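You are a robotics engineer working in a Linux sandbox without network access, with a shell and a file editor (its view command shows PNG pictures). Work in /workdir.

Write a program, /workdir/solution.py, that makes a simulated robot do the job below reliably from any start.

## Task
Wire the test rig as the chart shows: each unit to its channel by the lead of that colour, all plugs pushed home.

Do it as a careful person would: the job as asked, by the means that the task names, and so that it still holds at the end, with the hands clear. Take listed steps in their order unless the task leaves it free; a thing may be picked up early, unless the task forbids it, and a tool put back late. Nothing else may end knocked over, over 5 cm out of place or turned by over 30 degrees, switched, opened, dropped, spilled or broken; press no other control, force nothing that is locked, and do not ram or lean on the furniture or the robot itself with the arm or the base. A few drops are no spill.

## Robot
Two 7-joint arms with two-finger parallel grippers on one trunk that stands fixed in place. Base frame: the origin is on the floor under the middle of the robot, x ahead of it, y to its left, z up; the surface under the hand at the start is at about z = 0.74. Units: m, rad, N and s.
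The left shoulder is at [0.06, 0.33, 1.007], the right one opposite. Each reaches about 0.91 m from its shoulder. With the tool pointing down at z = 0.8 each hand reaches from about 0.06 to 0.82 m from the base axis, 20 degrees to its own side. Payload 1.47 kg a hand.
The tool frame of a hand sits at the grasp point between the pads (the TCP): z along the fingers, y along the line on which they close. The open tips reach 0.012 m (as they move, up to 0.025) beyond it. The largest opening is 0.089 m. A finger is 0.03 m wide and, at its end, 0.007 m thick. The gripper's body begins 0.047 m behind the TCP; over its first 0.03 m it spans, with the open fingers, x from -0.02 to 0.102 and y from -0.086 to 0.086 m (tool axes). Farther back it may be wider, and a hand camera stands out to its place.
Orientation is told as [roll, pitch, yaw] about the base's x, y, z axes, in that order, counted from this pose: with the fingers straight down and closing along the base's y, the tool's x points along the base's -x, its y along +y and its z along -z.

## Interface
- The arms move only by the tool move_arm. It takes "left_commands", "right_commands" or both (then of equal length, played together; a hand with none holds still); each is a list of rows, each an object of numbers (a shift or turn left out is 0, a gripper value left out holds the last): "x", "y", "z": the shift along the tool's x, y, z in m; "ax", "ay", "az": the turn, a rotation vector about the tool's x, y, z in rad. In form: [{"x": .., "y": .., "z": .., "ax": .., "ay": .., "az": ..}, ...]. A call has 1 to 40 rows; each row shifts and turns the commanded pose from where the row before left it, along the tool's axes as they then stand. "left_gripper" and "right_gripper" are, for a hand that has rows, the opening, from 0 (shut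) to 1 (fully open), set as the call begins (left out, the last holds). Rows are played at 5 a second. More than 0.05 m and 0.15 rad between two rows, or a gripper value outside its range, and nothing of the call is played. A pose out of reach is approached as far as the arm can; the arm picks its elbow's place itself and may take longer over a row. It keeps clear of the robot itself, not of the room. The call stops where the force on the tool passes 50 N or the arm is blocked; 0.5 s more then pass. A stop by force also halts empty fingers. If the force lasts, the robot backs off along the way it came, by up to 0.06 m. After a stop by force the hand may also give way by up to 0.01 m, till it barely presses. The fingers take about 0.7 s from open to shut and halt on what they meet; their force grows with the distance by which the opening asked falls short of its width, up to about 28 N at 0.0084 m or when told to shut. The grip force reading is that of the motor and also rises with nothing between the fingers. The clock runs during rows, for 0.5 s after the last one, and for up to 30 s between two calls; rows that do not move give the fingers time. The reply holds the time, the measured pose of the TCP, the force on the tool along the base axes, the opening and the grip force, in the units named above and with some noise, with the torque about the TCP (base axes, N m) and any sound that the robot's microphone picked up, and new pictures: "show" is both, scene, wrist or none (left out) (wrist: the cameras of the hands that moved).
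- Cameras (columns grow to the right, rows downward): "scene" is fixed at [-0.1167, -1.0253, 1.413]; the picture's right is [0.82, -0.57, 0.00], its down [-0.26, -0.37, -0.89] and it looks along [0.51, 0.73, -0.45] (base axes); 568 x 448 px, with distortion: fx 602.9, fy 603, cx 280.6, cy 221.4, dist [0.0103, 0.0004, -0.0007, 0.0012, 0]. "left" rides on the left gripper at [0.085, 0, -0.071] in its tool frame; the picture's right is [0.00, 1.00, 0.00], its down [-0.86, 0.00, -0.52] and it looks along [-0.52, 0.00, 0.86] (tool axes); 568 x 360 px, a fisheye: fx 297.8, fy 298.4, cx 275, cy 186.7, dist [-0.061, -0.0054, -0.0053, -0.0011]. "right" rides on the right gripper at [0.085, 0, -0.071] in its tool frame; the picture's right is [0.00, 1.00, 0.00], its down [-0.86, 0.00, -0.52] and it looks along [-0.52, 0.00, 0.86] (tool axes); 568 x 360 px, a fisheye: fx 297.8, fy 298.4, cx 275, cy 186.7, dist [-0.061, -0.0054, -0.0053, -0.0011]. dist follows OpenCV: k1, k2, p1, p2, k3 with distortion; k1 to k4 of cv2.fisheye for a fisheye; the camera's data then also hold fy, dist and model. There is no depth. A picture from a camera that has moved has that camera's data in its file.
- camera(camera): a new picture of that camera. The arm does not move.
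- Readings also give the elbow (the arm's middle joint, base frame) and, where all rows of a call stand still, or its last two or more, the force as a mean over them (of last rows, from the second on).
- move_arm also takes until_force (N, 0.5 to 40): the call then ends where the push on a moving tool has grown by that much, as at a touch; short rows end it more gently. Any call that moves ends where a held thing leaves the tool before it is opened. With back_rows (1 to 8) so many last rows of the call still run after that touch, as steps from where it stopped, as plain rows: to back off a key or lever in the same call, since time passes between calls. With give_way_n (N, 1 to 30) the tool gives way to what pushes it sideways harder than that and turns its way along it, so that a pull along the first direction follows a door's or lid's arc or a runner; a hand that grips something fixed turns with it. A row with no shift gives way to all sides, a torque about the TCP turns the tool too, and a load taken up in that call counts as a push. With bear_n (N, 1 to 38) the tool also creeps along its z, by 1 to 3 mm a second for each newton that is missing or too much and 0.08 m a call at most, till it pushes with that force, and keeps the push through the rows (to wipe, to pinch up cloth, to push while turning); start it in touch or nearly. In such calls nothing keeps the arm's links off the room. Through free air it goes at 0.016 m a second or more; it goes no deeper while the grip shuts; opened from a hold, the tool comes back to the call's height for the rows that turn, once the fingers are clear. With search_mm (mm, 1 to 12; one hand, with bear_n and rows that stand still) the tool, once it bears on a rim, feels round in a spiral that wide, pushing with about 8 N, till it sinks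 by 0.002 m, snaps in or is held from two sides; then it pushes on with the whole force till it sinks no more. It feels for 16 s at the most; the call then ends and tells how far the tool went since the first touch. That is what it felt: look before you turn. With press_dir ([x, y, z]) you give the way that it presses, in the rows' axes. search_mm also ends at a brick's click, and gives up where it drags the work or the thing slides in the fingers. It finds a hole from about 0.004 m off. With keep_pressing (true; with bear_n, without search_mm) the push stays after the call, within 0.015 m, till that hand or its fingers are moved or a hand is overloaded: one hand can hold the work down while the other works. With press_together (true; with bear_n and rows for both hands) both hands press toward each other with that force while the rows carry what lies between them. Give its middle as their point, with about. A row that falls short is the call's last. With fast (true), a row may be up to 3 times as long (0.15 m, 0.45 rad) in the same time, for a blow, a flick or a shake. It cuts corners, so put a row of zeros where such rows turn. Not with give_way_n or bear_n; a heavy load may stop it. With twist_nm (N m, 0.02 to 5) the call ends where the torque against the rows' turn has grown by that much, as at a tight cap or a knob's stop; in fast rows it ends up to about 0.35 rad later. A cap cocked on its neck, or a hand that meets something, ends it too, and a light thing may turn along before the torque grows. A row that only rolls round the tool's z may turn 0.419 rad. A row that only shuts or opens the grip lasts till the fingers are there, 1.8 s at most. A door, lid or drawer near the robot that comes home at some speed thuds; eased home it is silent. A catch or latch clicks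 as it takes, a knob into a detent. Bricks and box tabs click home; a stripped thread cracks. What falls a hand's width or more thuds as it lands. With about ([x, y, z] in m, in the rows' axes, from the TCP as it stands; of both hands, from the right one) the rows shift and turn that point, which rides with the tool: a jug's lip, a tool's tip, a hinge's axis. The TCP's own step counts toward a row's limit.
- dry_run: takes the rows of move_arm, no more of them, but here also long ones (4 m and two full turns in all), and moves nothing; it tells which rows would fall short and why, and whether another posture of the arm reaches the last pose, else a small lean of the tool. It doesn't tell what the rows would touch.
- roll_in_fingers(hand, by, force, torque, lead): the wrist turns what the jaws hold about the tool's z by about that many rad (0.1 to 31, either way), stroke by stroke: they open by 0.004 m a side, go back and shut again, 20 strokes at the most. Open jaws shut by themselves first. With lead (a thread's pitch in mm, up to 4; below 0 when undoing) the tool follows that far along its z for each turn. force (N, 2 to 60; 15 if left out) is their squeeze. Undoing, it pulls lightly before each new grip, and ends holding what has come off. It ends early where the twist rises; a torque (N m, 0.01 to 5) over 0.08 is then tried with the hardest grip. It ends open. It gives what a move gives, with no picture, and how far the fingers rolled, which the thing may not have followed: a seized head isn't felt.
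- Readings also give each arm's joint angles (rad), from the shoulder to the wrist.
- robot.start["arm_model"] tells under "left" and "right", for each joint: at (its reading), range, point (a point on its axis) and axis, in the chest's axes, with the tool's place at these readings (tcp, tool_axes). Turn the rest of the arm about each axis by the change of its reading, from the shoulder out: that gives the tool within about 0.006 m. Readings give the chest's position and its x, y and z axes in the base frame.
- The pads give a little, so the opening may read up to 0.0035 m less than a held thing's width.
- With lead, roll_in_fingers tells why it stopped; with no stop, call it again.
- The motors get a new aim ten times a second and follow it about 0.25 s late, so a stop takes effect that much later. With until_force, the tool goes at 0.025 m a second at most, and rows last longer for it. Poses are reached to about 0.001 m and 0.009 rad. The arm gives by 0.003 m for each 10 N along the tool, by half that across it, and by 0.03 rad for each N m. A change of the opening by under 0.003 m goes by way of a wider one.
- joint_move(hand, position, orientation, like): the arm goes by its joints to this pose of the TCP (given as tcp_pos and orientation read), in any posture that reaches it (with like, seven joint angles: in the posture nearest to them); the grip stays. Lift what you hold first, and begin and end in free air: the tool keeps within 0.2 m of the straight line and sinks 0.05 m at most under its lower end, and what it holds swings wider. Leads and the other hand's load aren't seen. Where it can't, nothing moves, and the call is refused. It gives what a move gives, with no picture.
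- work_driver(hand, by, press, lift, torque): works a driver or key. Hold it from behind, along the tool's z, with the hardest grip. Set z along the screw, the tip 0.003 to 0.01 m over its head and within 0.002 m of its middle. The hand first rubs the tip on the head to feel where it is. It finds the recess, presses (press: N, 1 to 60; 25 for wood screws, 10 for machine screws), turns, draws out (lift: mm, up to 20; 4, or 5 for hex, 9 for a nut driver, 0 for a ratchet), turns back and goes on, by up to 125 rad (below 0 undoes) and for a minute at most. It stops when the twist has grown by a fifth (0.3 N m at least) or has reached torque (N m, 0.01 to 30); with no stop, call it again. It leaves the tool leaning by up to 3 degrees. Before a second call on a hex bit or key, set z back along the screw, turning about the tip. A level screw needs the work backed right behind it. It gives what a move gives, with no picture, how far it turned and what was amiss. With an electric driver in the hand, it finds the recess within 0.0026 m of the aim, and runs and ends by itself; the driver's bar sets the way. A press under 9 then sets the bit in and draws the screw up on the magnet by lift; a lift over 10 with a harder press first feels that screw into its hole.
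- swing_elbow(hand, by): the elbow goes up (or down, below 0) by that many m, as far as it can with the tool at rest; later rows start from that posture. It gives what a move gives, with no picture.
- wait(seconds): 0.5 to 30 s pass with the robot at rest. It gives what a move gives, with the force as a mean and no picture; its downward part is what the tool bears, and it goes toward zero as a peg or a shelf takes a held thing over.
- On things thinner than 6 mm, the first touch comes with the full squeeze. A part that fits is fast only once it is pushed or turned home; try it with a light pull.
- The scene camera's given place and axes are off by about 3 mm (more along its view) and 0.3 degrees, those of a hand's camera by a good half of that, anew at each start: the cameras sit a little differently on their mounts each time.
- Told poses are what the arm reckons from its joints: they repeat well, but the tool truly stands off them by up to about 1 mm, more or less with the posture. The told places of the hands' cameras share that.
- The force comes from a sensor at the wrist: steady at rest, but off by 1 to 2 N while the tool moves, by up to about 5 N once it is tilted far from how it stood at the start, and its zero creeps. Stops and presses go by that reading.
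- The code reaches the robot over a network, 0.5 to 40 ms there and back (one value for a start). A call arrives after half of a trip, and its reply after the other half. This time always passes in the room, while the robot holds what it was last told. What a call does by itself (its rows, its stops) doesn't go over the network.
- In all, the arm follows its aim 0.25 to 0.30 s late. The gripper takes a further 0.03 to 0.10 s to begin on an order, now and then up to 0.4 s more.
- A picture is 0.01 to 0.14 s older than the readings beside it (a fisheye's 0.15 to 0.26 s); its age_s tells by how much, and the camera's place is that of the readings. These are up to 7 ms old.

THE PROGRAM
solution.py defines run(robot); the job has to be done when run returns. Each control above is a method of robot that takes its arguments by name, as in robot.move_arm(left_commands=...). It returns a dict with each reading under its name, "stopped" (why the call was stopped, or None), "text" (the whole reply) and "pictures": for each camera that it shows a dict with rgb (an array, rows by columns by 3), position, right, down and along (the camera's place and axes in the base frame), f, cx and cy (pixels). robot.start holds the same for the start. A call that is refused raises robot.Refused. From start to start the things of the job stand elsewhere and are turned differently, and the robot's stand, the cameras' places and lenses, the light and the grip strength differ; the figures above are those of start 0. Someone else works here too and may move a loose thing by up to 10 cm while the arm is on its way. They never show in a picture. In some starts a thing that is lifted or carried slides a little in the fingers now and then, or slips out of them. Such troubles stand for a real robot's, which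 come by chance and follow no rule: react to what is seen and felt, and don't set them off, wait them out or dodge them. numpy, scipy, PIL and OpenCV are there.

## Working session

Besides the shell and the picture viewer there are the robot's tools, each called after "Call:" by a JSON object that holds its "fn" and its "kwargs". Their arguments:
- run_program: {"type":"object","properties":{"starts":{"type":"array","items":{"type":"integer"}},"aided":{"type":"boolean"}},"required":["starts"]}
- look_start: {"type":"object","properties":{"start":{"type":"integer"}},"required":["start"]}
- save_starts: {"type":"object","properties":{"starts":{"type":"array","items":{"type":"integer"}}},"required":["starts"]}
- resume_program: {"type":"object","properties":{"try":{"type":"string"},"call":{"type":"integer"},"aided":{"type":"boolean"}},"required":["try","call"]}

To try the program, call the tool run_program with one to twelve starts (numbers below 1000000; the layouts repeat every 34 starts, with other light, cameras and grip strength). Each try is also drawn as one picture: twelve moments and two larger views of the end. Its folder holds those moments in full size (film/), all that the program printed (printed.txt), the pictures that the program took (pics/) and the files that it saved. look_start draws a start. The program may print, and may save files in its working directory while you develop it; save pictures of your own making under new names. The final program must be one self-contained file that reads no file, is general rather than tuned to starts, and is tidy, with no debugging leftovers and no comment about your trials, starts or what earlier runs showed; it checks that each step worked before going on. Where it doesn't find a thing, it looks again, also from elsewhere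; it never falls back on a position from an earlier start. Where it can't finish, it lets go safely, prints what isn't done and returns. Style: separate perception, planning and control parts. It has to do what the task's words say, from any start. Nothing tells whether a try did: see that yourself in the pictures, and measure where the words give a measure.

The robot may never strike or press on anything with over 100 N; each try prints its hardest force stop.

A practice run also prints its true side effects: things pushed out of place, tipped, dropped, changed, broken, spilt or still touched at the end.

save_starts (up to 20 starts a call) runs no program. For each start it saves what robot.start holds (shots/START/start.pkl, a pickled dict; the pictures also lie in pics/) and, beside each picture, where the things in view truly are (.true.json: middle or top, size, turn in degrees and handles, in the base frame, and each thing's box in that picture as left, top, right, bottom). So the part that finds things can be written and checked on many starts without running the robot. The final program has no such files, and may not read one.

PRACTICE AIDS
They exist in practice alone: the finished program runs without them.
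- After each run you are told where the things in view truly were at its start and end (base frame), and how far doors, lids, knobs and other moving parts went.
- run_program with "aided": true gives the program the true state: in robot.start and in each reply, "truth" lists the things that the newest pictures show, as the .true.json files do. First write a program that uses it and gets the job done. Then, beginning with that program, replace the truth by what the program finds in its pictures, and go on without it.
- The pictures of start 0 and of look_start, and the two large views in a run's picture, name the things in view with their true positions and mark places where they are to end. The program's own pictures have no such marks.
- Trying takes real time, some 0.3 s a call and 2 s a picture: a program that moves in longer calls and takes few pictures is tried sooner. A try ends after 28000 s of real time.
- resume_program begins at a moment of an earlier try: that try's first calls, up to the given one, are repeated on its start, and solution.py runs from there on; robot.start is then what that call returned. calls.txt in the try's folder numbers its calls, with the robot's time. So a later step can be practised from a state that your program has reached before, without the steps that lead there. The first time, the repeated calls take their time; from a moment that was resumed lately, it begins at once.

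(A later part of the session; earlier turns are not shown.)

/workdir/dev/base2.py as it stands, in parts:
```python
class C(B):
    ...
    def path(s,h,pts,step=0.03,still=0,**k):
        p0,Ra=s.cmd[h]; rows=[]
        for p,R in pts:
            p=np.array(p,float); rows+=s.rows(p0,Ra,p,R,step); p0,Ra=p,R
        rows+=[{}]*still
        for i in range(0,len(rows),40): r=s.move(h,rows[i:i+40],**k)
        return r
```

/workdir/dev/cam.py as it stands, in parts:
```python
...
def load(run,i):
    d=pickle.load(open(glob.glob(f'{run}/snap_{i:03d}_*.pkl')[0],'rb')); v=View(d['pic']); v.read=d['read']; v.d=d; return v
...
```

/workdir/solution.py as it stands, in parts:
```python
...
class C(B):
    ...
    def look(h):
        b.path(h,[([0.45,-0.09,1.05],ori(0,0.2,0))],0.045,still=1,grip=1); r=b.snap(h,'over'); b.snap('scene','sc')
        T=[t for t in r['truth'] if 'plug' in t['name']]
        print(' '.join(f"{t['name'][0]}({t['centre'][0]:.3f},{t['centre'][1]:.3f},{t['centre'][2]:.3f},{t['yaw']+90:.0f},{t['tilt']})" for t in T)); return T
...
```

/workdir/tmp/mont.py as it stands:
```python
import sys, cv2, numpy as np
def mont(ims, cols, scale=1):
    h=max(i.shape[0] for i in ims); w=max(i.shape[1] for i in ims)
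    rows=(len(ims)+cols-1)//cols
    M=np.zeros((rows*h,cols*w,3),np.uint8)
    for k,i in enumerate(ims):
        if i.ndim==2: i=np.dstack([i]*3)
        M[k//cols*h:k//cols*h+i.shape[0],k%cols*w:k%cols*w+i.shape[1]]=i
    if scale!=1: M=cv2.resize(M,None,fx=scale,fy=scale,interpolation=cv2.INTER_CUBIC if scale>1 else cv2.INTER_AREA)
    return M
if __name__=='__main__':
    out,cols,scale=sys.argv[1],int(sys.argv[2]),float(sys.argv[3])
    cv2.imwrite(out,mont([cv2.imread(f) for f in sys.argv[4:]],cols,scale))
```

Call:
{"fn": "run_program", "kwargs": {"starts": [0], "aided": true}}

```text
start 0: the program ran to its end; ended at 187 s after 121 calls; force stops 0; side effects: none; picture: runs/008_start0/film.png
truly, at the start (base frame, m): red lead middle [0.369, 0.139, 0.743]; red plug middle [0.485, 0.191, 0.747], turned -84.0 degrees; red plug middle [0.493, 0.111, 0.747], turned -84.0 degrees; blue lead middle [0.411, -0.055, 0.743]; blue plug middle [0.506, 0.029, 0.747], turned -64.0 degrees; blue plug middle [0.538, -0.044, 0.747], turned -69.0 degrees; yellow lead middle [0.417, -0.155, 0.744]; yellow plug middle [0.546, -0.147, 0.747], turned -101.0 degrees; yellow plug middle [0.524, -0.201, 0.747], turned -95.0 degrees; green lead middle [0.342, -0.368, 0.743]; green plug middle [0.444, -0.293, 0.747], turned -72.0 degrees; green plug middle [0.469, -0.369, 0.747], turned -72.0 degrees; wiring chart middle [0.848, -0.038, 0.873], turned -91.0 degrees
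truly, at the end (base frame, m): red lead middle [0.491, -0.167, 0.756]; red plug middle [0.602, -0.065, 0.78], turned -90.0 degrees; red plug middle [0.602, -0.27, 0.78], turned -90.0 degrees; blue lead middle [0.5, -0.039, 0.759]; blue plug middle [0.602, 0.09, 0.78], turned -90.0 degrees; blue plug middle [0.602, -0.165, 0.78], turned -90.0 degrees; yellow lead middle [0.501, -0.246, 0.763]; yellow plug middle [0.602, -0.115, 0.78], turned -90.0 degrees; yellow plug middle [0.602, -0.38, 0.78], turned -90.0 degrees; green lead middle [0.463, -0.116, 0.75]; green plug middle [0.602, -0.015, 0.78], turned -90.0 degrees; green plug middle [0.469, -0.31, 0.747], turned -172.0 degrees; pony middle [0.397, -0.674, 0.787], turned -90.0 degrees; pony middle [0.447, -0.674, 0.787], turned -90.0 degrees; pony middle [0.397, -0.74, 0.787], turned -90.0 degrees; pony middle [0.447, -0.74, 0.787], turned -90.0 degrees
p 0.0151 {} []
  resync stopped in row 17 (right hand): the force on the tool changed by as much as was asked; the commanded pose now lies on the row's line, as far along as the tool got [-0.022   0.0002  0.0004] stopped in row 17 (right hand): the force on the tool changed by as much as was asked; the commanded pose now lies on the row's line, as far along as the tool got
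home t 158.5 [0.5875, -0.1648, 0.8001] [0.002, -0.002, 0.002] F [-0.8, 2.6, -1.1] T [0.06, 0.11, 0.06] op 0.0148 {'stopped': "stopped in row 17 (right hand): the force on the tool changed by as much as was asked; the commanded pose now lies on the row's line, as far along as ", 'heard': 'snap'} []
open t 159.5 [0.588, -0.1666, 0.8009] [-0.004, -0.011, -0.007] F [-0.1, 0.0, -0.2] T [0.0, -0.01, 0.0] op 0.0288 {} []
397.54833984375
r(0.602,-0.065,0.780,0,91) r(0.602,-0.270,0.780,0,90) b(0.500,0.038,0.747,46,90) b(0.602,-0.165,0.780,0,90) y(0.602,-0.115,0.780,0,91) y(0.602,-0.380,0.780,0,90) g(0.602,-0.015,0.780,0,90) g(0.468,-0.312,0.747,-82,90)
down t 171.6 [0.4858, 0.0273, 0.7653] [0.0, 0.002, 0.801] F [-0.1, 0.3, -0.1] T [-0.04, -0.02, 0.0] op 0.0331 {} []
grip t 172.5 [0.4858, 0.0272, 0.7665] [0.0, 0.002, 0.801] F [-0.2, 0.3, 0.4] T [-0.06, -0.02, -0.01] op 0.0151 {} []
pre t 176.8 [0.5463, 0.0907, 0.7984] [0.0, -0.002, 0.005] F [-0.1, 0.1, -0.1] T [-0.04, -0.01, 0.0] op 0.0148 {} []
in t 179.0 [0.5629, 0.0901, 0.7988] [-0.002, -0.005, 0.003] F [-1.3, -1.1, 2.2] T [-0.07, -0.12, -0.06] op 0.0148 {} []
  resync stopped in row 18 (left hand): the force on the tool changed by as much as was asked; the commanded pose now lies on the row's line, as far along as the tool got [-0.0242 -0.0001 -0.0017] stopped in row 18 (left hand): the force on the tool changed by as much as was asked; the commanded pose now lies on the row's line, as far along as the tool got
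home t 183.0 [0.5853, 0.0899, 0.798] [-0.002, 0.014, 0.0] F [0.7, -0.9, -0.8] T [-0.09, 0.09, -0.07] op 0.0148 {'stopped': "stopped in row 18 (left hand): the force on the tool changed by as much as was asked; the commanded pose now lies on the row's line, as far along as t", 'heard': 'snap'} []
open t 184.0 [0.5857, 0.0909, 0.798] [0.0, 0.002, 0.0] F [0.0, 0.4, 0.1] T [-0.06, 0.01, -0.01] op 0.0288 {} []
455.3416895866394
r(0.602,-0.065,0.780,0,91) r(0.602,-0.270,0.780,0,90) b(0.602,0.090,0.780,0,91) b(0.602,-0.165,0.780,0,90) y(0.602,-0.115,0.780,0,91) y(0.602,-0.380,0.780,0,90) g(0.602,-0.015,0.780,0,90) g(0.469,-0.310,0.747,-82,90)
```

```bash
cd /workdir; cut -c1-260 runs/008*/printed.txt | head -50; cat > tmp/show.py <<'E'
import sys,glob,pickle,cv2; sys.path[:0]=['dev','tmp']
from mont import mont
out,cols,scale=sys.argv[1],int(sys.argv[2]),float(sys.argv[3])
ims=[]
for f in sys.argv[4:]:
    d=pickle.load(open(f,'rb')); im=d['pic']['rgb'][...,::-1].copy()
    if d['cam']!='scene': im=im[::-1,::-1].copy()
    cv2.putText(im,f.split('/')[-1][5:-4],(3,14),0,0.5,(0,255,255),1); ims.append(im)
cv2.imwrite(out,mont(ims,cols,scale))
E
python3 tmp/show.py tmp/a.png 3 1.1 runs/008*/snap*over.pkl
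```

```text
r(0.485,0.191,0.747,6,90) r(0.493,0.111,0.747,6,90) b(0.506,0.029,0.747,26,90) b(0.538,-0.044,0.747,21,90) y(0.546,-0.147,0.747,-11,90) y(0.524,-0.201,0.747,-5,90) g(0.444,-0.293,0.747,18,90) g(0.469,-0.369,0.747,18,90)
down t 10.7 [0.4777, 0.1097, 0.767] [-0.002, -0.002, 0.103] F [0.1, 0.1, 0.0] T [-0.01, 0.0, 0.02] op 0.0337 {} []
grip t 11.6 [0.4774, 0.1094, 0.7671] [-0.002, 0.0, 0.103] F [0.0, 0.1, 0.0] T [-0.02, 0.0, 0.0] op 0.0151 {} []
pre t 18.6 [0.5492, -0.27, 0.7999] [0.0, -0.002, 0.005] F [-0.1, -0.1, -0.1] T [0.02, -0.02, -0.01] op 0.0151 {} []
in t 21.5 [0.5649, -0.2695, 0.7998] [0.0, 0.002, 0.005] F [-1.0, -0.5, -1.8] T [0.02, 0.07, -0.01] op 0.0151 {} []
  resync stopped in row 17 (right hand): the force on the tool changed by as much as was asked; the commanded pose now lies on the row's line, as far along as the tool got [-0.0218  0.0005 -0.0005] stopped in row 17 (right hand): the force on the tool changed 
home t 25.5 [0.5877, -0.2695, 0.7992] [0.0, 0.014, 0.003] F [0.0, 0.2, -3.1] T [-0.01, 0.19, -0.01] op 0.0151 {'stopped': "stopped in row 17 (right hand): the force on the tool changed by as much as was asked; the commanded pose now lies on the row's line, as 
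open t 27.2 [0.588, -0.2705, 0.7997] [0.002, 0.002, 0.004] F [0.1, 0.0, 0.1] T [0.01, 0.02, 0.01] op 0.0288 {} []
69.88520193099976
r(0.457,0.034,0.748,73,89) r(0.602,-0.270,0.780,0,90) b(0.506,0.029,0.747,27,90) b(0.538,-0.044,0.747,21,90) y(0.546,-0.147,0.747,-11,90) y(0.524,-0.201,0.747,-5,90) g(0.444,-0.293,0.747,18,90) g(0.469,-0.369,0.747,18,90)
down t 40.0 [0.4525, 0.0185, 0.769] [-0.007, -0.002, 1.276] F [-1.6, 0.1, 4.9] T [-0.06, -0.11, -0.01] op 0.034 {} []
grip t 40.9 [0.4539, 0.0179, 0.7694] [-0.004, -0.002, 1.276] F [0.2, 0.5, 4.8] T [-0.06, -0.04, -0.01] op 0.0151 {} []
pre t 45.8 [0.5495, -0.0648, 0.7992] [0.0, 0.0, 0.005] F [0.1, 0.0, -0.1] T [-0.02, 0.01, 0.01] op 0.0151 {} []
  resync stopped in row 6 (left hand): the force on the tool changed by as much as was asked; the commanded pose now lies on the row's line, as far along as the tool got [-0.0086 -0.0002  0.0002] stopped in row 6 (left hand): the force on the tool changed by a
in t 47.6 [0.5569, -0.0652, 0.7999] [0.0, -0.002, 0.005] F [-0.4, -0.1, 0.9] T [-0.01, -0.05, 0.0] op 0.0151 {'stopped': "stopped in row 6 (left hand): the force on the tool changed by as much as was asked; the commanded pose now lies on the row's line, as far
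  resync stopped in row 2 (left hand): it sank and bears again, or is held from two sides; the commanded pose is now the measured one [ 0.0183 -0.0002  0.0023] stopped in row 2 (left hand): it sank and bears again, or is held from two sides; the commanded pose
search t 51.5 [0.5752, -0.0654, 0.8022] [0.021, 0.016, -0.003] F [-0.7, -0.6, 0.3] T [-0.03, -0.03, 0.01] op 0.0151 {'stopped': 'stopped in row 2 (left hand): it sank and bears again, or is held from two sides; the commanded pose is now the measured one', 'the
  resync stopped in row 12 (left hand): the force on the tool changed by as much as was asked; the commanded pose now lies on the row's line, as far along as the tool got [-0.0324  0.0002 -0.0007] stopped in row 12 (left hand): the force on the tool changed by
home t 54.4 [0.5868, -0.0653, 0.8008] [0.025, 0.033, -0.003] F [0.0, -0.7, -1.6] T [-0.04, 0.04, -0.02] op 0.0151 {'stopped': "stopped in row 12 (left hand): the force on the tool changed by as much as was asked; the commanded pose now lies on the row's line, 
open t 55.4 [0.5873, -0.0653, 0.8024] [0.021, 0.019, -0.004] F [0.0, 0.3, 0.2] T [-0.04, 0.01, 0.0] op 0.0288 {} []
142.21449947357178
r(0.602,-0.065,0.780,0,90) r(0.602,-0.270,0.780,0,90) b(0.499,0.034,0.747,28,90) b(0.538,-0.044,0.747,21,90) y(0.546,-0.147,0.747,-11,90) y(0.524,-0.201,0.747,-5,90) g(0.444,-0.293,0.747,18,90) g(0.469,-0.369,0.747,18,90)
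  resync None [0.0008 0.0276 0.0985] chest axes: [[1.0, -0.0001, -0.0001], [0.0001, 1.0, 0.0], [0.0001, 0.0, 1.0]]
down t 64.9 [0.4273, -0.2963, 0.7665] [-0.005, -0.003, 0.309] F [-0.1, 0.0, 0.2] T [-0.01, -0.02, 0.0] op 0.0331 {} []
grip t 66.2 [0.4273, -0.2963, 0.7665] [-0.005, -0.003, 0.309] F [-0.1, 0.3, 0.0] T [-0.04, -0.02, 0.0] op 0.0151 {} []
  resync None [-0.1221 -0.4963 -0.0332] chest axes: [[1.0, 0.0, 0.0], [0.0, 1.0, 0.0], [0.0, 0.0, 1.0]]
pre t 67.0 [0.4274, -0.2963, 0.7665] [-0.005, -0.003, 0.309] F [-0.1, 0.4, 0.0] T [-0.06, -0.01, 0.0] op 0.0151 {} []
in t 68.7 [0.4357, -0.2915, 0.7663] [-0.005, -0.003, 0.309] F [-0.1, 0.3, -0.1] T [-0.05, -0.01, 0.0] op 0.0151 {} []
  resync None [-0.0398 -0.0079 -0.0004] chest axes: [[1.0, 0.0, 0.0], [0.0, 1.0, 0.0], [0.0, 0.0, 1.0]]
home t 70.5 [0.4448, -0.286, 0.7663] [-0.005, -0.003, 0.309] F [0.0, 0.0, 0.1] T [-0.02, 0.02, 0.0] op 0.0151 {} []
open t 71.4 [0.444, -0.287, 0.7663] [-0.007, -0.004, 0.309] F [0.0, 0.1, -0.1] T [-0.02, -0.01, 0.0] op 0.0288 {} []
177.02246260643005
r(0.602,-0.065,0.780,0,90) r(0.602,-0.270,0.780,0,90) b(0.499,0.034,0.747,28,90) b(0.538,-0.044,0.747,21,90) y(0.546,-0.147,0.747,-11,90) y(0.524,-0.201,0.747,-5,90) g(0.460,-0.281,0.747,18,90) g(0.469,-0.369,0.747,18,90)
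down t 85.4 [0.4444, -0.2864, 0.7658] [-0.005, -0.012, 0.316] F [0.2, 0.0, 0.2] T [0.0, 0.02, 0.01] op 0.0337 {} []
grip t 86.5 [0.4444, -0.2863, 0.7658] [-0.005, -0.014, 0.316] F [-0.2, -0.2, 0.1] T [0.03, -0.03, 0.01] op 0.0151 {} []
pre t 92.5 [0.5494, -0.0158, 0.7994] [-0.002, -0.012, -0.002] F [0.0, -0.1, -0.2] T [-0.01, 0.0, 0.02] op 0.0151 {} []
in t 94.7 [0.5641, -0.0148, 0.7987] [0.0, -0.003, 0.002] F [-2.3, 2.1, -3.3] T [0.04, 0.24, 0.12] op 0.0148 {} []
  resync stopped in row 17 (right hand): the force on the tool changed by as much as was asked; the commanded pose now lies on the row's line, as far along as the tool got [-0.0242  0.0006 -0.0017] stopped in row 17 (right hand): the force on the tool changed 
home t 98.6 [0.5853, -0.0144, 0.798] [-0.007, 0.002, 0.002] F [-0.1, 1.3, -3.2] T [0.02, 0.15, 0.07] op 0.0151 {'stopped': "stopped in row 17 (right hand): the force on the tool changed by as much as was asked; the commanded pose now lies on the row's line, as
open t 99.5 [0.5854, -0.0156, 0.8009] [-0.003, -0.014, 0.002] F [0.1, -0.1, 0.4] T [0.01, 0.02, 0.01] op 0.0288 {} []
235.75619292259216
r(0.602,-0.065,0.780,0,90) r(0.602,-0.270,0.780,0,90) b(0.499,0.034,0.747,28,90) b(0.538,-0.044,0.747,21,90) y(0.546,-0.147,0.747,-11,90) y(0.524,-0.201,0.747,-5,90) g(0.602,-0.015,0.780,0,90) g(0.465,-0.309,0.747,-81,90)
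down t 106.9 [0.5076, -0.1996, 0.7661] [0.011, -0.017, -0.091] F [0.2, -0.4, 0.1] T [0.06, 0.04, 0.01] op 0.0337 {} []
grip t 108.0 [0.5078, -0.1999, 0.7662] [0.011, -0.017, -0.091] F [0.2, 0.0, -0.1] T [0.02, 0.0, 0.0] op 0.0151 {} []
pre t 113.0 [0.548, -0.3818, 0.7981] [0.009, -0.016, -0.005] F [0.1, 0.0, -0.1] T [0.02, 0.02, 0.0] op 0.0151 {} []
in t 115.1 [0.5641, -0.3801, 0.7989] [0.01, -0.016, -0.002] F [-1.0, 2.4, 0.4] T [0.06, 0.01, 0.1] op 0.0151 {} []
  resync stopped in row 18 (right hand): the force on the tool changed by as much as was asked; the commanded pose now lies on the row's line, as far along as the tool got [-0.0224  0.0001 -0.0014] stopped in row 18 (right hand): the force on the tool changed 
home t 119.2 [0.5871, -0.3799, 0.7983] [0.012, 0.0, 0.0] F [-1.3, 1.6, -1.2] T [0.07, 0.15, 0.01] op 0.0148 {'stopped': "stopped in row 18 (right hand): the force on the tool changed by as much as was asked; the commanded pose now lies on the row's line, as fa
open t 120.2 [0.5873, -0.3815, 0.7993] [0.007, -0.019, 0.0] F [0.1, -0.1, 0.0] T [0.02, 0.03, 0.0] op 0.0288 {} []
292.2578158378601
```

View /workdir/tmp/a.png

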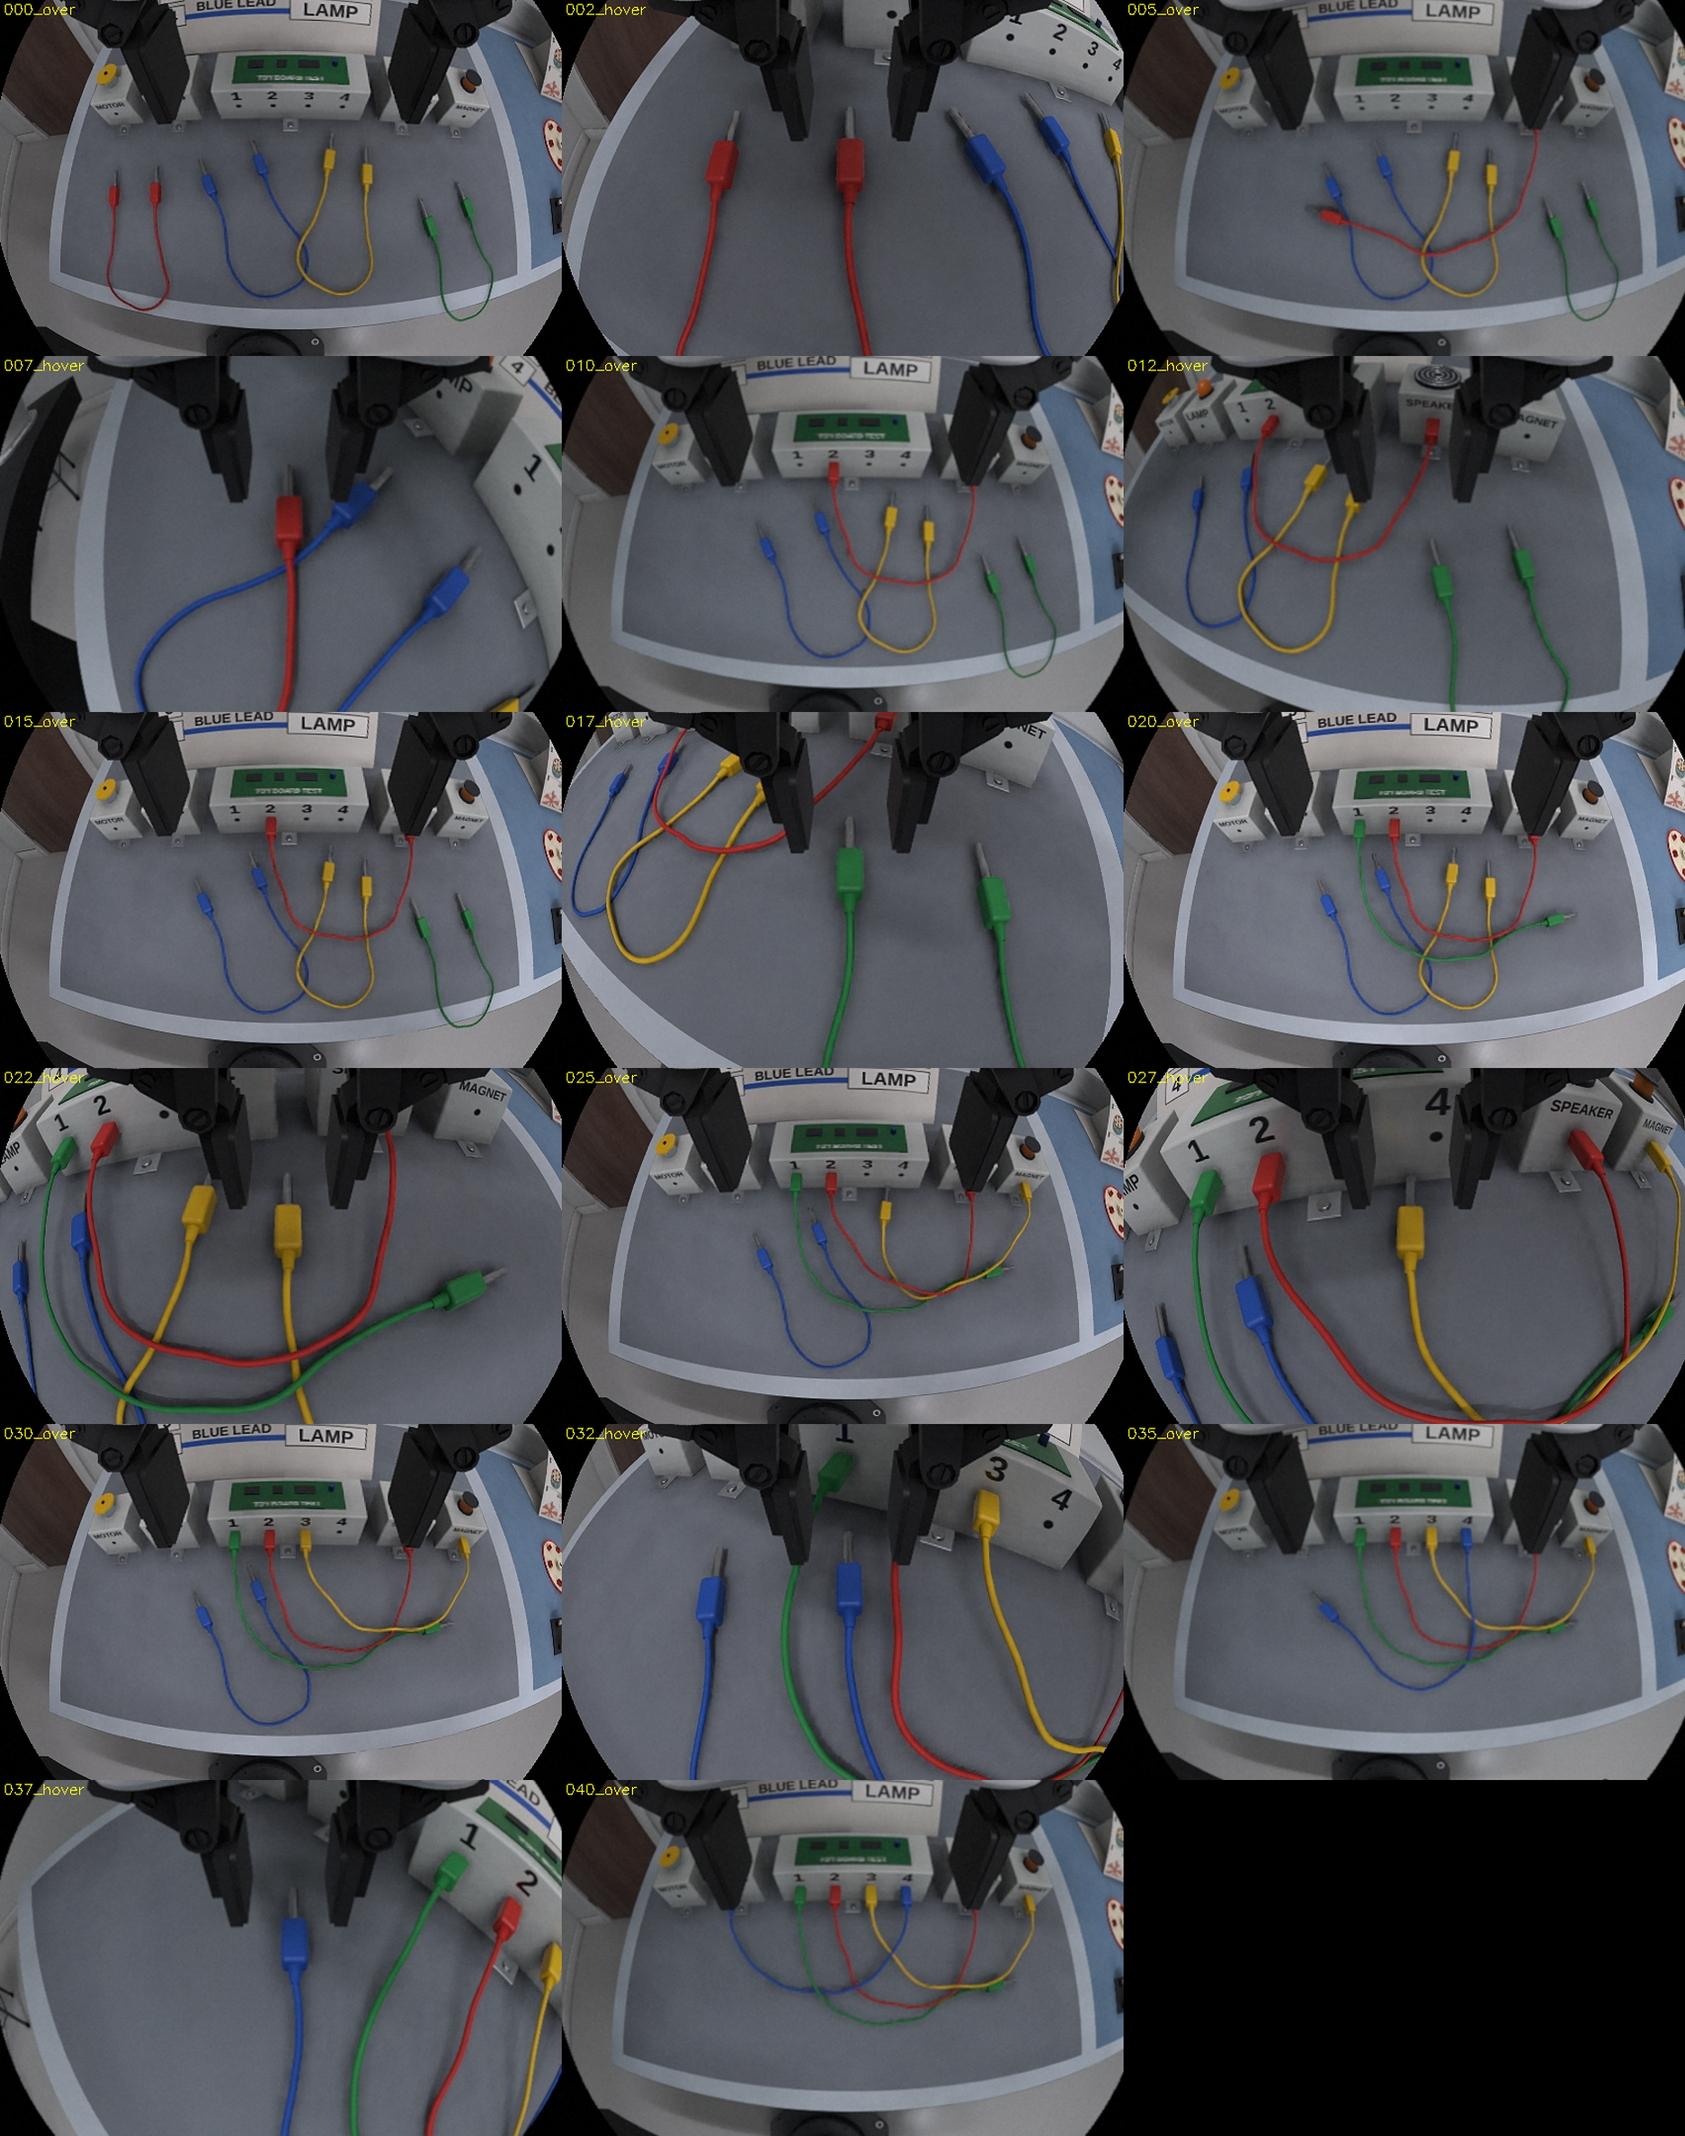

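```bash
cd /workdir; mkdir -p src; cat > src/00_head.py <<'E'
"""Wire the test rig as its chart shows: each unit to its channel, by the lead of that colour.

Parts: geometry and camera model, perception (rig, chart, plugs), planning
(order, hands, ways), control (arms, grasp, insertion) and the job that ties them.
"""
import itertools
from dataclasses import dataclass, field

import cv2
import numpy as np
from scipy import ndimage
from scipy.optimize import least_squares
from scipy.spatial import cKDTree
from scipy.spatial.transform import Rotation

HANDS = ("left", "right")
SIDE = {"left": 1.0, "right": -1.0}
COLOURS = ("red", "yellow", "green", "blue")

# The bench and the rig. Sockets are counted from the robot's left to its right.
TABLE_Z = 0.74
SOCKET_Z = TABLE_Z + 0.040
SOCKET_OFFSETS = np.array([0.29, 0.18, 0.075, 0.025, -0.025, -0.075, -0.18, -0.29])
UNIT_SOCKETS = (0, 1, 6, 7)
CHANNEL_SOCKETS = (2, 3, 4, 5)

# A plug's frame sits in the middle of its square body, with x toward the pin.
BODY_LENGTH = 0.028
BODY_WIDTH = 0.015
PIN_LENGTH = 0.030
SLEEVE_LENGTH = 0.012
PIN_TIP = BODY_LENGTH / 2 + PIN_LENGTH
PLUG_TAIL = BODY_LENGTH / 2 + SLEEVE_LENGTH
LYING_Z = TABLE_Z + BODY_WIDTH / 2
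CABLE_LENGTH = 0.40

UP = np.array([0.0, 0.0, 1.0])


E
cat > src/10_geometry.py <<'E'
# ======================================================================
# Geometry and camera model
# ======================================================================

def turned(yaw=0.0, pitch=0.0, roll=0.0):
    return Rotation.from_euler("xyz", [roll, pitch, yaw]).as_matrix()


def tool_axes(yaw=0.0, pitch=0.0, roll=0.0):
    """The tool's axes as columns; all angles zero is straight down."""
    return turned(yaw, pitch, roll) @ np.diag([-1.0, 1.0, -1.0])


def heading(yaw):
    return np.array([np.cos(yaw), np.sin(yaw), 0.0])


def wrapped(angle):
    return (angle + np.pi) % (2 * np.pi) - np.pi


def at_height(point, z):
    return np.array([point[0], point[1], z])


def sample(image, pixels):
    """Bilinear values of a one-channel image at (column, row) places."""
    return ndimage.map_coordinates(image, [pixels[..., 1], pixels[..., 0]], order=1, mode="nearest")


class View:
    """A hand camera's fisheye picture; mount is the shift and turn that correct its told place."""

    def __init__(self, picture, hand, mount=(0.0,) * 6):
        self.picture, self.hand = picture, hand
        self.rgb = np.asarray(picture["rgb"])
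        told = np.array([picture["right"], picture["down"], picture["along"]], float)
        self.position = np.asarray(picture["position"], float) + np.asarray(mount[:3]) @ told
        self.axes = Rotation.from_rotvec(mount[3:]).as_matrix() @ told
        self.focal = np.array([picture["f"], picture.get("fy", picture["f"])], float)
        self.centre = np.array([picture["cx"], picture["cy"]], float)
        self.dist = np.asarray(picture["dist"], float)

    def _stretch(self, angle):
        k, a2 = self.dist, angle * angle
        return 1 + a2 * (k[0] + a2 * (k[1] + a2 * (k[2] + a2 * k[3])))

    def project(self, points):
        local = (np.asarray(points, float) - self.position) @ self.axes.T
        radius = np.hypot(local[..., 0], local[..., 1]) + 1e-12
        angle = np.arctan2(radius, local[..., 2])
        reach = angle * self._stretch(np.minimum(angle, 1.25))
        return local[..., :2] * (reach / radius)[..., None] * self.focal + self.centre

    def rays(self, pixels):
        flat = (np.asarray(pixels, float) - self.centre) / self.focal
        reach = np.linalg.norm(flat, axis=-1) + 1e-12
        angle = reach
        for _ in range(10):
            angle = reach / self._stretch(np.minimum(angle, 1.25))
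        local = np.concatenate([flat * (np.sin(angle) / reach)[..., None], np.cos(angle)[..., None]], -1)
        return local @ self.axes

    def on_level(self, pixels, z):
        """Where the pixels' rays meet the height z (far away for rays that don't go down)."""
        rays = self.rays(pixels)
        return self.position + rays * ((z - self.position[2]) / np.minimum(rays[..., 2:], -1e-3))

    def shows(self, pixels, margin=3):
        rows, columns = self.rgb.shape[:2]
        inside = (pixels >= margin).all(-1) & (pixels[..., 0] < columns - margin) & (pixels[..., 1] < rows - margin)
        return inside & (np.linalg.norm((pixels - self.centre) / self.focal, axis=-1) < 0.95)

    def resampled(self, image, points):
        pixels = self.project(points).astype(np.float32)
        return cv2.remap(image, pixels[..., 0], pixels[..., 1], cv2.INTER_LINEAR)

    @cached_property
    def grey(self):
        return self.rgb.astype(np.float32).mean(axis=2)


class Rig:
    """The row of sockets: its middle on the bench, and the heading on which plugs go in."""

    def __init__(self, x, y, yaw):
        self.origin = np.array([x, y, 0.0])
        self.yaw = yaw
        self.inward, self.leftward = heading(yaw), heading(yaw + np.pi / 2)
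        self.sockets = self.point(0.0, SOCKET_OFFSETS, SOCKET_Z)

    def point(self, out, side, z):
        """The place that lies `out` before the faces and `side` to the left of the middle."""
        out, side, z = (np.asarray(a, float)[..., None] for a in (out, side, z))
        return self.origin - out * self.inward + side * self.leftward + z * UP

    def out(self, points):
        return (self.origin - points) @ self.inward

    def side(self, points):
        return (points - self.origin) @ self.leftward


E
sed -i 's/^from dataclasses import dataclass, field/from dataclasses import dataclass\nfrom functools import cached_property/' src/00_head.py
cat > src/20_rig.py <<'E'
# ======================================================================
# Perception: the rig
# ======================================================================

def find_holes(view):
    """Pixels of small dark dots on a pale upright face, as a socket would look."""
    smooth = cv2.GaussianBlur(view.grey, (0, 0), 0.8)
    dips = cv2.GaussianBlur(view.grey, (0, 0), 1.5)
    around = cv2.morphologyEx(smooth, cv2.MORPH_CLOSE, np.ones((21, 21), np.uint8))
    rows, columns = np.nonzero((dips == cv2.erode(dips, np.ones((7, 7), np.uint8))) & (smooth < 0.75 * around))
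    pixels = np.stack([columns, rows], -1).astype(float)
    pixels = pixels[view.shows(pixels, 10)]
    angles = np.linspace(0, 2 * np.pi, 16, endpoint=False)
    circle = np.stack([0 * angles, np.cos(angles), np.sin(angles)], -1)
    holes = []
    for pixel, place in zip(pixels, view.on_level(pixels, SOCKET_Z)):
        if np.linalg.norm(place - view.position) > 0.7:
            continue
        ring = view.project(place + 0.0075 * circle)
        rim, core = sample(smooth, ring), sample(smooth, pixel[None])[0]
        level = np.median(rim)
        if level < 30 or core > 0.72 * level or rim.min() - core < 0.55 * (level - core):
            continue
        low = np.maximum(np.floor(ring.min(0)), 0).astype(int)
        high = np.ceil(ring.max(0)).astype(int) + 1
        patch = smooth[low[1]:high[1], low[0]:high[0]]
        inside = cv2.fillConvexPoly(np.zeros(patch.shape, np.uint8), np.round(ring - low).astype(np.int32), 1)
        weight = np.clip((level - patch) / (level - core) - 0.35, 0, 0.45) * inside
        if weight.any():
            middle = low + np.array(ndimage.center_of_mass(weight))[::-1]
            if all(np.linalg.norm(middle - other) > 4 for other in holes):
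                holes.append(middle)
    return np.array(holes).reshape(-1, 2)


def locate_rig(views):
    """The pose of the socket row that explains the most holes, or None."""
    places = np.concatenate([view.on_level(find_holes(view), SOCKET_Z) for view in views])
    if len(places) < 6:
        return None
    tree = cKDTree(places)
    best, best_score = None, 0.0
    for left, right in itertools.permutations(places, 2):
        span = left - right
        length, yaw = np.linalg.norm(span), np.arctan2(-span[0], span[1])
        if length < 0.14 or abs(yaw) > 0.7:
            continue
        for i, j in itertools.combinations(range(len(SOCKET_OFFSETS)), 2):
            if abs(SOCKET_OFFSETS[i] - SOCKET_OFFSETS[j] - length) > 0.008:
                continue
            middle = (left + right) / 2 - span / length * (SOCKET_OFFSETS[i] + SOCKET_OFFSETS[j]) / 2
            rig = Rig(middle[0], middle[1], yaw)
            misses = tree.query(rig.sockets, k=2)[0]
            score = (np.clip(1 - (misses / 0.012) ** 2, 0, None) @ [1.0, 0.3]).sum()
            if score > best_score and (misses[:, 0] < 0.01).sum() >= 6:
                best, best_score = rig, score
    return best


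def sockets_seen(view, rig, within=0.01):
    """{socket: pixel} for the open sockets that the view shows."""
    holes = find_holes(view)
    if not len(holes):
        return {}
    misses, nearest = cKDTree(view.on_level(holes, SOCKET_Z)).query(rig.sockets)
    return {socket: holes[nearest[socket]] for socket in np.flatnonzero(misses < within)}


def calibrate(views, rig):
    """Fit the rig's pose and the cameras' mounts to the sockets as seen from several sides."""
    sightings = [(view, sockets_seen(view, rig, 0.014)) for view in views]
    sightings = [(view, list(seen), np.array(list(seen.values()))) for view, seen in sightings if seen]
    spread = np.array([0.002, 0.002, 0.003, 0.003, 0.003, 0.003])

    def unpacked(values):
        fitted = Rig(*(np.array([*rig.origin[:2], rig.yaw]) + 0.003 * values[:3]))
        return fitted, {hand: spread * values[3 + 6 * k:9 + 6 * k] for k, hand in enumerate(HANDS)}

    def residuals(values):
        fitted, mounts = unpacked(values)
        errors = [View(view.picture, view.hand, mounts[view.hand]).project(fitted.sockets[sockets]) - pixels
                  for view, sockets, pixels in sightings]
        return np.concatenate([np.concatenate(errors).ravel() / 0.5, 0.7 * values[3:]])

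    return unpacked(least_squares(residuals, np.zeros(15), loss="soft_l1", f_scale=2.0).x)


E
cat > dev/lib.py <<'E'
import glob,sys,pickle,json,types
sys.path[:0]=['/workdir/dev','/workdir/tmp']
_src=''.join(open(f).read() for f in sorted(glob.glob('/workdir/src/*.py')))
open('/workdir/tmp/sol_mod.py','w').write(_src)
from sol_mod import *
import sol_mod
from mont import mont
np.set_printoptions(precision=4,suppress=True,linewidth=200)
def start(s): return pickle.load(open(f'/workdir/shots/{s}/start.pkl','rb'))
def truth(s):
    T={}
    for c in ('scene','left','right'):
        for t in json.load(open(f'/workdir/shots/{s}/pics/000_{c}.true.json'))['things']: T[(t['name'],tuple(t.get('centre',[0])))]=t
    return list(T.values())
def snap(run,i,mount=(0.,)*6):
    d=pickle.load(open(glob.glob(f'/workdir/runs/{run}*/snap_{i:03d}_*.pkl')[0],'rb')); v=View(d['pic'],d['cam'],mount); v.d=d; return v
E
cat > tmp/t1.py <<'E'
import sys; sys.path.insert(0,'dev')
from lib import *
import time
for s in range(34):
    d=start(s); V=[View(d['pictures'][h],h) for h in HANDS]
    t=time.time(); rig=locate_rig(V); t=time.time()-t
    if rig is None: print(s,None,[len(find_holes(v)) for v in V]); continue
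    rig,m=calibrate(V,rig); V=[View(d['pictures'][h],h,m[h]) for h in HANDS]
    e=[np.linalg.norm(v.project(rig.sockets[k])-p) for v in V for k,p in sockets_seen(v,rig).items()]
    pl=sorted([t for t in truth(s) if 'plug' in t['name']],key=lambda t:-t['centre'][1])
    print(s,rig.origin[:2].round(3),round(rig.yaw,3),len(e),np.round(max(e),1),' '.join(f"{t['name'][0]}({rig.out(np.array(t['centre']))*100:.0f},{rig.side(np.array(t['centre']))*100:.0f})" for t in pl), round(V[0].focal[0]), V[0].centre.round())
V=[snap('005',i) for i in range(7)]
rig=locate_rig(V[:2]); rig,m=calibrate(V,rig); print(rig.origin,rig.yaw,m)
for v in V:
    v=View(v.picture,v.hand,m[v.hand]); print([(int(k),*np.round(v.project(rig.sockets[k])-p,1).tolist()) for k,p in sockets_seen(v,rig).items()])
E
python3 tmp/t1.py
```

```text
0 [ 0.606 -0.09 ] 0.002 14 0.2 r(12,28) r(11,20) b(10,12) b(7,5) y(6,-6) y(8,-11) g(16,-20) g(14,-28) 298 [275. 187.]
1 [0.558 0.059] -0.001 12 0.1 r(7,25) r(10,17) b(9,8) b(11,0) y(10,-8) y(10,-16) g(10,-22) g(9,-30) 298 [275. 187.]
2 [0.504 0.011] 0.002 12 0.1 r(7,32) r(5,24) b(9,11) y(13,7) b(10,4) y(13,-1) g(12,-21) g(12,-29) 298 [275. 187.]
3 [0.507 0.011] -0.001 13 0.1 r(12,24) r(8,16) b(13,8) b(15,0) y(14,-4) y(12,-12) g(9,-22) g(11,-30) 298 [275. 187.]
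4 [0.507 0.01 ] -0.003 11 0.1 r(8,30) r(6,22) b(11,12) b(9,4) y(13,-2) y(9,-8) g(10,-21) g(5,-28) 298 [275. 187.]
5 [0.603 0.059] -0.001 13 0.1 r(19,16) b(10,14) r(19,8) b(8,7) y(11,-1) y(15,-8) g(4,-24) g(6,-32) 298 [275. 187.]
6 [ 0.506 -0.04 ] 0.001 12 0.1 r(10,31) r(10,23) b(10,13) b(10,5) y(9,-7) y(7,-14) g(13,-22) g(18,-28) 298 [275. 187.]
7 [0.557 0.058] -0.001 12 0.1 r(13,29) r(11,21) b(8,11) b(10,3) y(10,-2) y(8,-10) g(10,-21) g(11,-29) 298 [275. 187.]
8 [0.505 0.008] -0.002 11 0.1 r(14,25) r(17,18) b(11,11) b(8,3) y(8,-5) y(7,-13) g(5,-24) g(8,-31) 298 [275. 187.]
9 [0.505 0.011] -0.001 12 0.1 r(6,33) r(10,25) b(9,12) y(9,8) b(10,4) y(8,0) g(7,-21) g(12,-28) 298 [275. 187.]
10 [0.504 0.058] 0.004 12 0.1 r(9,31) r(8,23) b(7,12) b(8,4) y(8,-2) y(8,-10) g(15,-20) g(13,-27) 298 [275. 187.]
11 [0.506 0.011] 0.003 12 0.2 r(11,25) r(12,17) b(15,12) b(11,5) y(9,-2) y(5,-8) g(8,-16) g(9,-24) 298 [275. 187.]
12 [0.605 0.009] -0.001 14 0.2 r(10,30) r(11,22) b(10,16) b(11,8) y(11,-4) y(11,-12) g(19,-18) g(19,-26) 298 [275. 187.]
13 [0.506 0.008] 0.001 14 0.1 r(9,32) r(6,25) b(9,17) b(9,9) y(13,-3) y(14,-11) g(15,-16) g(15,-24) 298 [275. 187.]
14 [ 0.504 -0.091] -0.001 12 0.2 r(17,25) r(12,19) b(9,12) b(11,4) y(9,-0) y(9,-8) g(14,-20) g(11,-27) 298 [275. 187.]
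15 [0.505 0.057] -0.002 11 0.1 r(15,27) r(15,19) b(11,10) b(6,5) y(5,-5) y(8,-12) g(8,-18) g(9,-26) 298 [275. 187.]
16 [ 0.604 -0.042] 0.003 15 0.1 r(12,26) r(14,18) b(12,11) b(14,3) y(10,-4) y(12,-12) g(12,-22) g(10,-29) 298 [275. 187.]
17 [0.505 0.009] 0.002 11 0.1 r(9,30) r(10,22) b(10,17) b(10,9) y(9,-6) y(10,-14) g(10,-20) g(6,-27) 298 [275. 187.]
18 [0.505 0.061] 0.001 13 0.3 r(11,26) r(12,18) b(13,8) b(15,-0) y(6,-4) y(7,-12) g(9,-19) g(12,-26) 298 [275. 187.]
19 [ 0.507 -0.041] -0.001 11 0.2 r(14,25) r(17,18) b(8,12) b(9,5) y(14,-5) y(11,-12) g(17,-18) g(14,-25) 298 [275. 187.]
20 [0.505 0.061] 0.0 11 0.1 r(11,25) r(14,18) b(7,10) b(6,2) y(9,-4) y(7,-11) g(14,-19) g(11,-26) 298 [275. 187.]
21 [0.607 0.11 ] 0.003 13 0.1 r(21,24) r(18,17) b(8,8) b(13,1) y(6,-5) y(5,-13) g(7,-23) g(8,-31) 298 [275. 187.]
22 [0.506 0.01 ] 0.002 13 0.1 r(14,24) r(11,17) b(9,10) b(6,2) y(9,-9) y(9,-17) g(11,-24) g(11,-32) 298 [275. 187.]
23 [0.506 0.009] -0.004 14 0.1 r(13,26) r(8,19) b(9,13) b(9,5) y(12,-1) y(7,-8) g(11,-18) g(15,-24) 298 [275. 187.]
24 [0.505 0.108] -0.001 10 0.1 r(18,24) r(13,18) b(10,11) b(10,3) y(12,-4) y(12,-12) g(9,-23) g(9,-31) 298 [275. 187.]
25 [ 0.605 -0.041] -0.001 14 0.1 r(9,30) r(9,22) b(11,14) b(12,6) y(8,-2) y(8,-10) g(11,-20) g(14,-27) 298 [275. 187.]
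26 [0.557 0.009] -0.001 14 0.1 r(9,26) r(12,18) b(11,12) b(11,4) y(12,-1) y(13,-9) g(13,-23) g(12,-31) 298 [275. 187.]
27 [0.506 0.008] -0.001 9 0.2 r(10,28) r(14,21) b(14,11) b(10,4) y(13,-4) y(11,-12) g(16,-18) g(14,-25) 298 [275. 187.]
28 [0.507 0.01 ] 0.005 11 0.1 r(12,25) r(10,17) b(7,12) b(9,4) y(15,-2) y(13,-10) g(15,-18) g(19,-25) 298 [275. 187.]
29 [0.555 0.059] 0.002 13 0.1 r(11,24) r(11,16) b(14,8) b(12,1) y(8,-7) y(6,-14) g(15,-20) g(12,-27) 298 [275. 187.]
30 [ 0.554 -0.09 ] 0.003 14 0.2 r(10,32) r(10,24) b(7,10) b(9,2) y(7,-7) y(6,-15) g(8,-21) g(12,-27) 298 [275. 187.]
31 [ 0.505 -0.092] 0.001 11 0.1 r(9,33) r(6,25) b(9,13) b(6,6) y(8,-7) y(7,-14) g(11,-20) g(12,-28) 298 [275. 187.]
32 [0.555 0.059] -0.003 14 0.1 r(17,29) r(14,21) b(11,15) b(9,7) y(12,0) y(10,-8) g(14,-16) g(14,-24) 298 [275. 187.]
33 [ 0.506 -0.042] 0.001 12 0.1 r(7,30) r(10,23) b(10,-0) y(9,-5) b(10,-8) y(9,-13) g(14,-22) g(12,-30) 298 [275. 187.]
[ 0.607  -0.0899  0.    ] 0.0002850483162708359 {'left': array([ 0.0001,  0.0016, -0.002 ,  0.0026, -0.0002, -0.0025]), 'right': array([0., 0., 0., 0., 0., 0.])}
[(0, -0.1, 0.0), (1, -0.2, 0.0), (2, -0.2, 0.1), (3, -0.2, 0.1), (4, -0.2, 0.1), (5, -0.1, 0.2)]
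[(0, 0.1, 0.0), (1, 0.0, -0.0), (2, 0.0, -0.1), (3, -0.0, -0.0), (4, -0.1, -0.0), (5, -0.1, 0.0), (6, -0.1, 0.0), (7, -0.0, 0.1)]
[(0, 0.2, -0.2), (1, 0.2, -0.1), (2, 0.1, -0.0), (3, 0.0, -0.0)]
[(0, -0.0, 0.2), (1, 0.0, 0.2), (2, 0.0, 0.0), (3, 0.1, -0.0), (4, 0.2, -0.2), (5, 0.2, -0.1), (6, 0.2, -0.1)]
[(0, 0.1, 0.2), (1, 0.1, -0.1), (2, 0.1, -0.1), (3, 0.1, -0.1)]
[(0, -0.4, 0.0), (1, -0.4, 0.0)]
[(0, -0.0, 0.1), (2, 0.2, 0.0), (3, 0.1, 0.1)]
```

```bash
cd /workdir; cat > tmp/t2.py <<'E'
import sys; sys.path.insert(0,'dev')
from lib import *
import collections
D=collections.defaultdict(list); R={}
for s in range(34):
    d=start(s); V=[View(d['pictures'][h],h) for h in HANDS]
    rig=locate_rig(V); rig,m=calibrate(V,rig); R[s]=((*rig.origin[:2],rig.yaw),m)
    for h in HANDS:
        v=View(d['pictures'][h],h,m[h]); hsv=cv2.cvtColor(cv2.GaussianBlur(v.rgb,(0,0),0.7).astype(np.float32)/255,cv2.COLOR_RGB2HSV)
        pts=[(t['name'],np.array(t['centre'])-0.009*heading(np.radians(t['yaw']+90))) for t in truth(s) if 'plug' in t['name']]
        pts+=[('mat',rig.point(0.025,y,0.74)) for y in (-.24,.12,-.12,.24)]+[('bluemat',rig.point(0.1,-0.5,0.74)),('face',rig.point(0,0,0.77)),('tape',rig.point(0.1,-0.435,0.74)),('tape',rig.point(0.1,0.435,0.74))]
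        for n,P in pts:
            p=v.project(P)
            if v.shows(p) and p[1]<225: D[n].append(hsv[int(round(p[1])),int(round(p[0]))])
pickle.dump(R,open('tmp/rigs.pkl','wb'))
for n,a in D.items(): print(n,len(a),np.percentile(np.array(a)+([0,0,0] if 'red' not in n else np.where(np.array(a)[:,:1]>180,-360,0)*[1,0,0]),[0,5,50,95,100],axis=0).T.round(2).tolist())
ims=[]
for s,h in [(0,'right'),(5,'left'),(5,'right'),(2,'left')]:
    rig=Rig(*R[s][0]); v=View(start(s)['pictures'][h],h,R[s][1][h])
    o,sd=np.meshgrid(np.arange(-0.05,0.45,0.001),np.arange(0.5,-0.5,-0.001),indexing='ij')
    im=v.resampled(v.rgb,rig.point(o,sd,0.74))[...,::-1].copy(); im[50::100,::4]=255; im[::4,::100]=255; ims.append(im)
cv2.imwrite('tmp/a.png',mont(ims,2,0.9))
E
python3 tmp/t2.py
```

```text
red plug 134 [[0.56, 1.19, 2.62, 3.96, 4.58], [0.66, 0.7, 0.74, 0.78, 0.81], [0.39, 0.45, 0.58, 0.76, 0.87]]
blue plug 135 [[219.03, 219.82, 221.33, 222.67, 223.24], [0.58, 0.62, 0.68, 0.72, 0.75], [0.36, 0.44, 0.57, 0.73, 0.75]]
yellow plug 136 [[41.35, 42.53, 45.44, 47.5, 48.45], [0.73, 0.77, 0.82, 0.88, 0.92], [0.36, 0.48, 0.73, 0.92, 0.98]]
green plug 132 [[122.89, 126.14, 132.18, 136.44, 140.0], [0.46, 0.53, 0.59, 0.67, 0.7], [0.21, 0.25, 0.43, 0.6, 0.7]]
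mat 272 [[0.0, 30.0, 180.0, 220.0, 330.0], [0.0, 0.02, 0.05, 0.12, 0.17], [0.28, 0.32, 0.41, 0.54, 0.58]]
face 64 [[31.2, 38.64, 73.33, 185.1, 195.0], [0.02, 0.03, 0.06, 0.13, 0.18], [0.39, 0.47, 0.56, 0.7, 0.74]]
tape 105 [[16.36, 39.11, 176.0, 219.0, 300.0], [0.0, 0.02, 0.05, 0.11, 0.14], [0.44, 0.5, 0.62, 0.78, 0.8]]
bluemat 42 [[193.33, 197.66, 205.55, 211.57, 213.66], [0.15, 0.17, 0.25, 0.31, 0.33], [0.36, 0.41, 0.53, 0.62, 0.63]]
```

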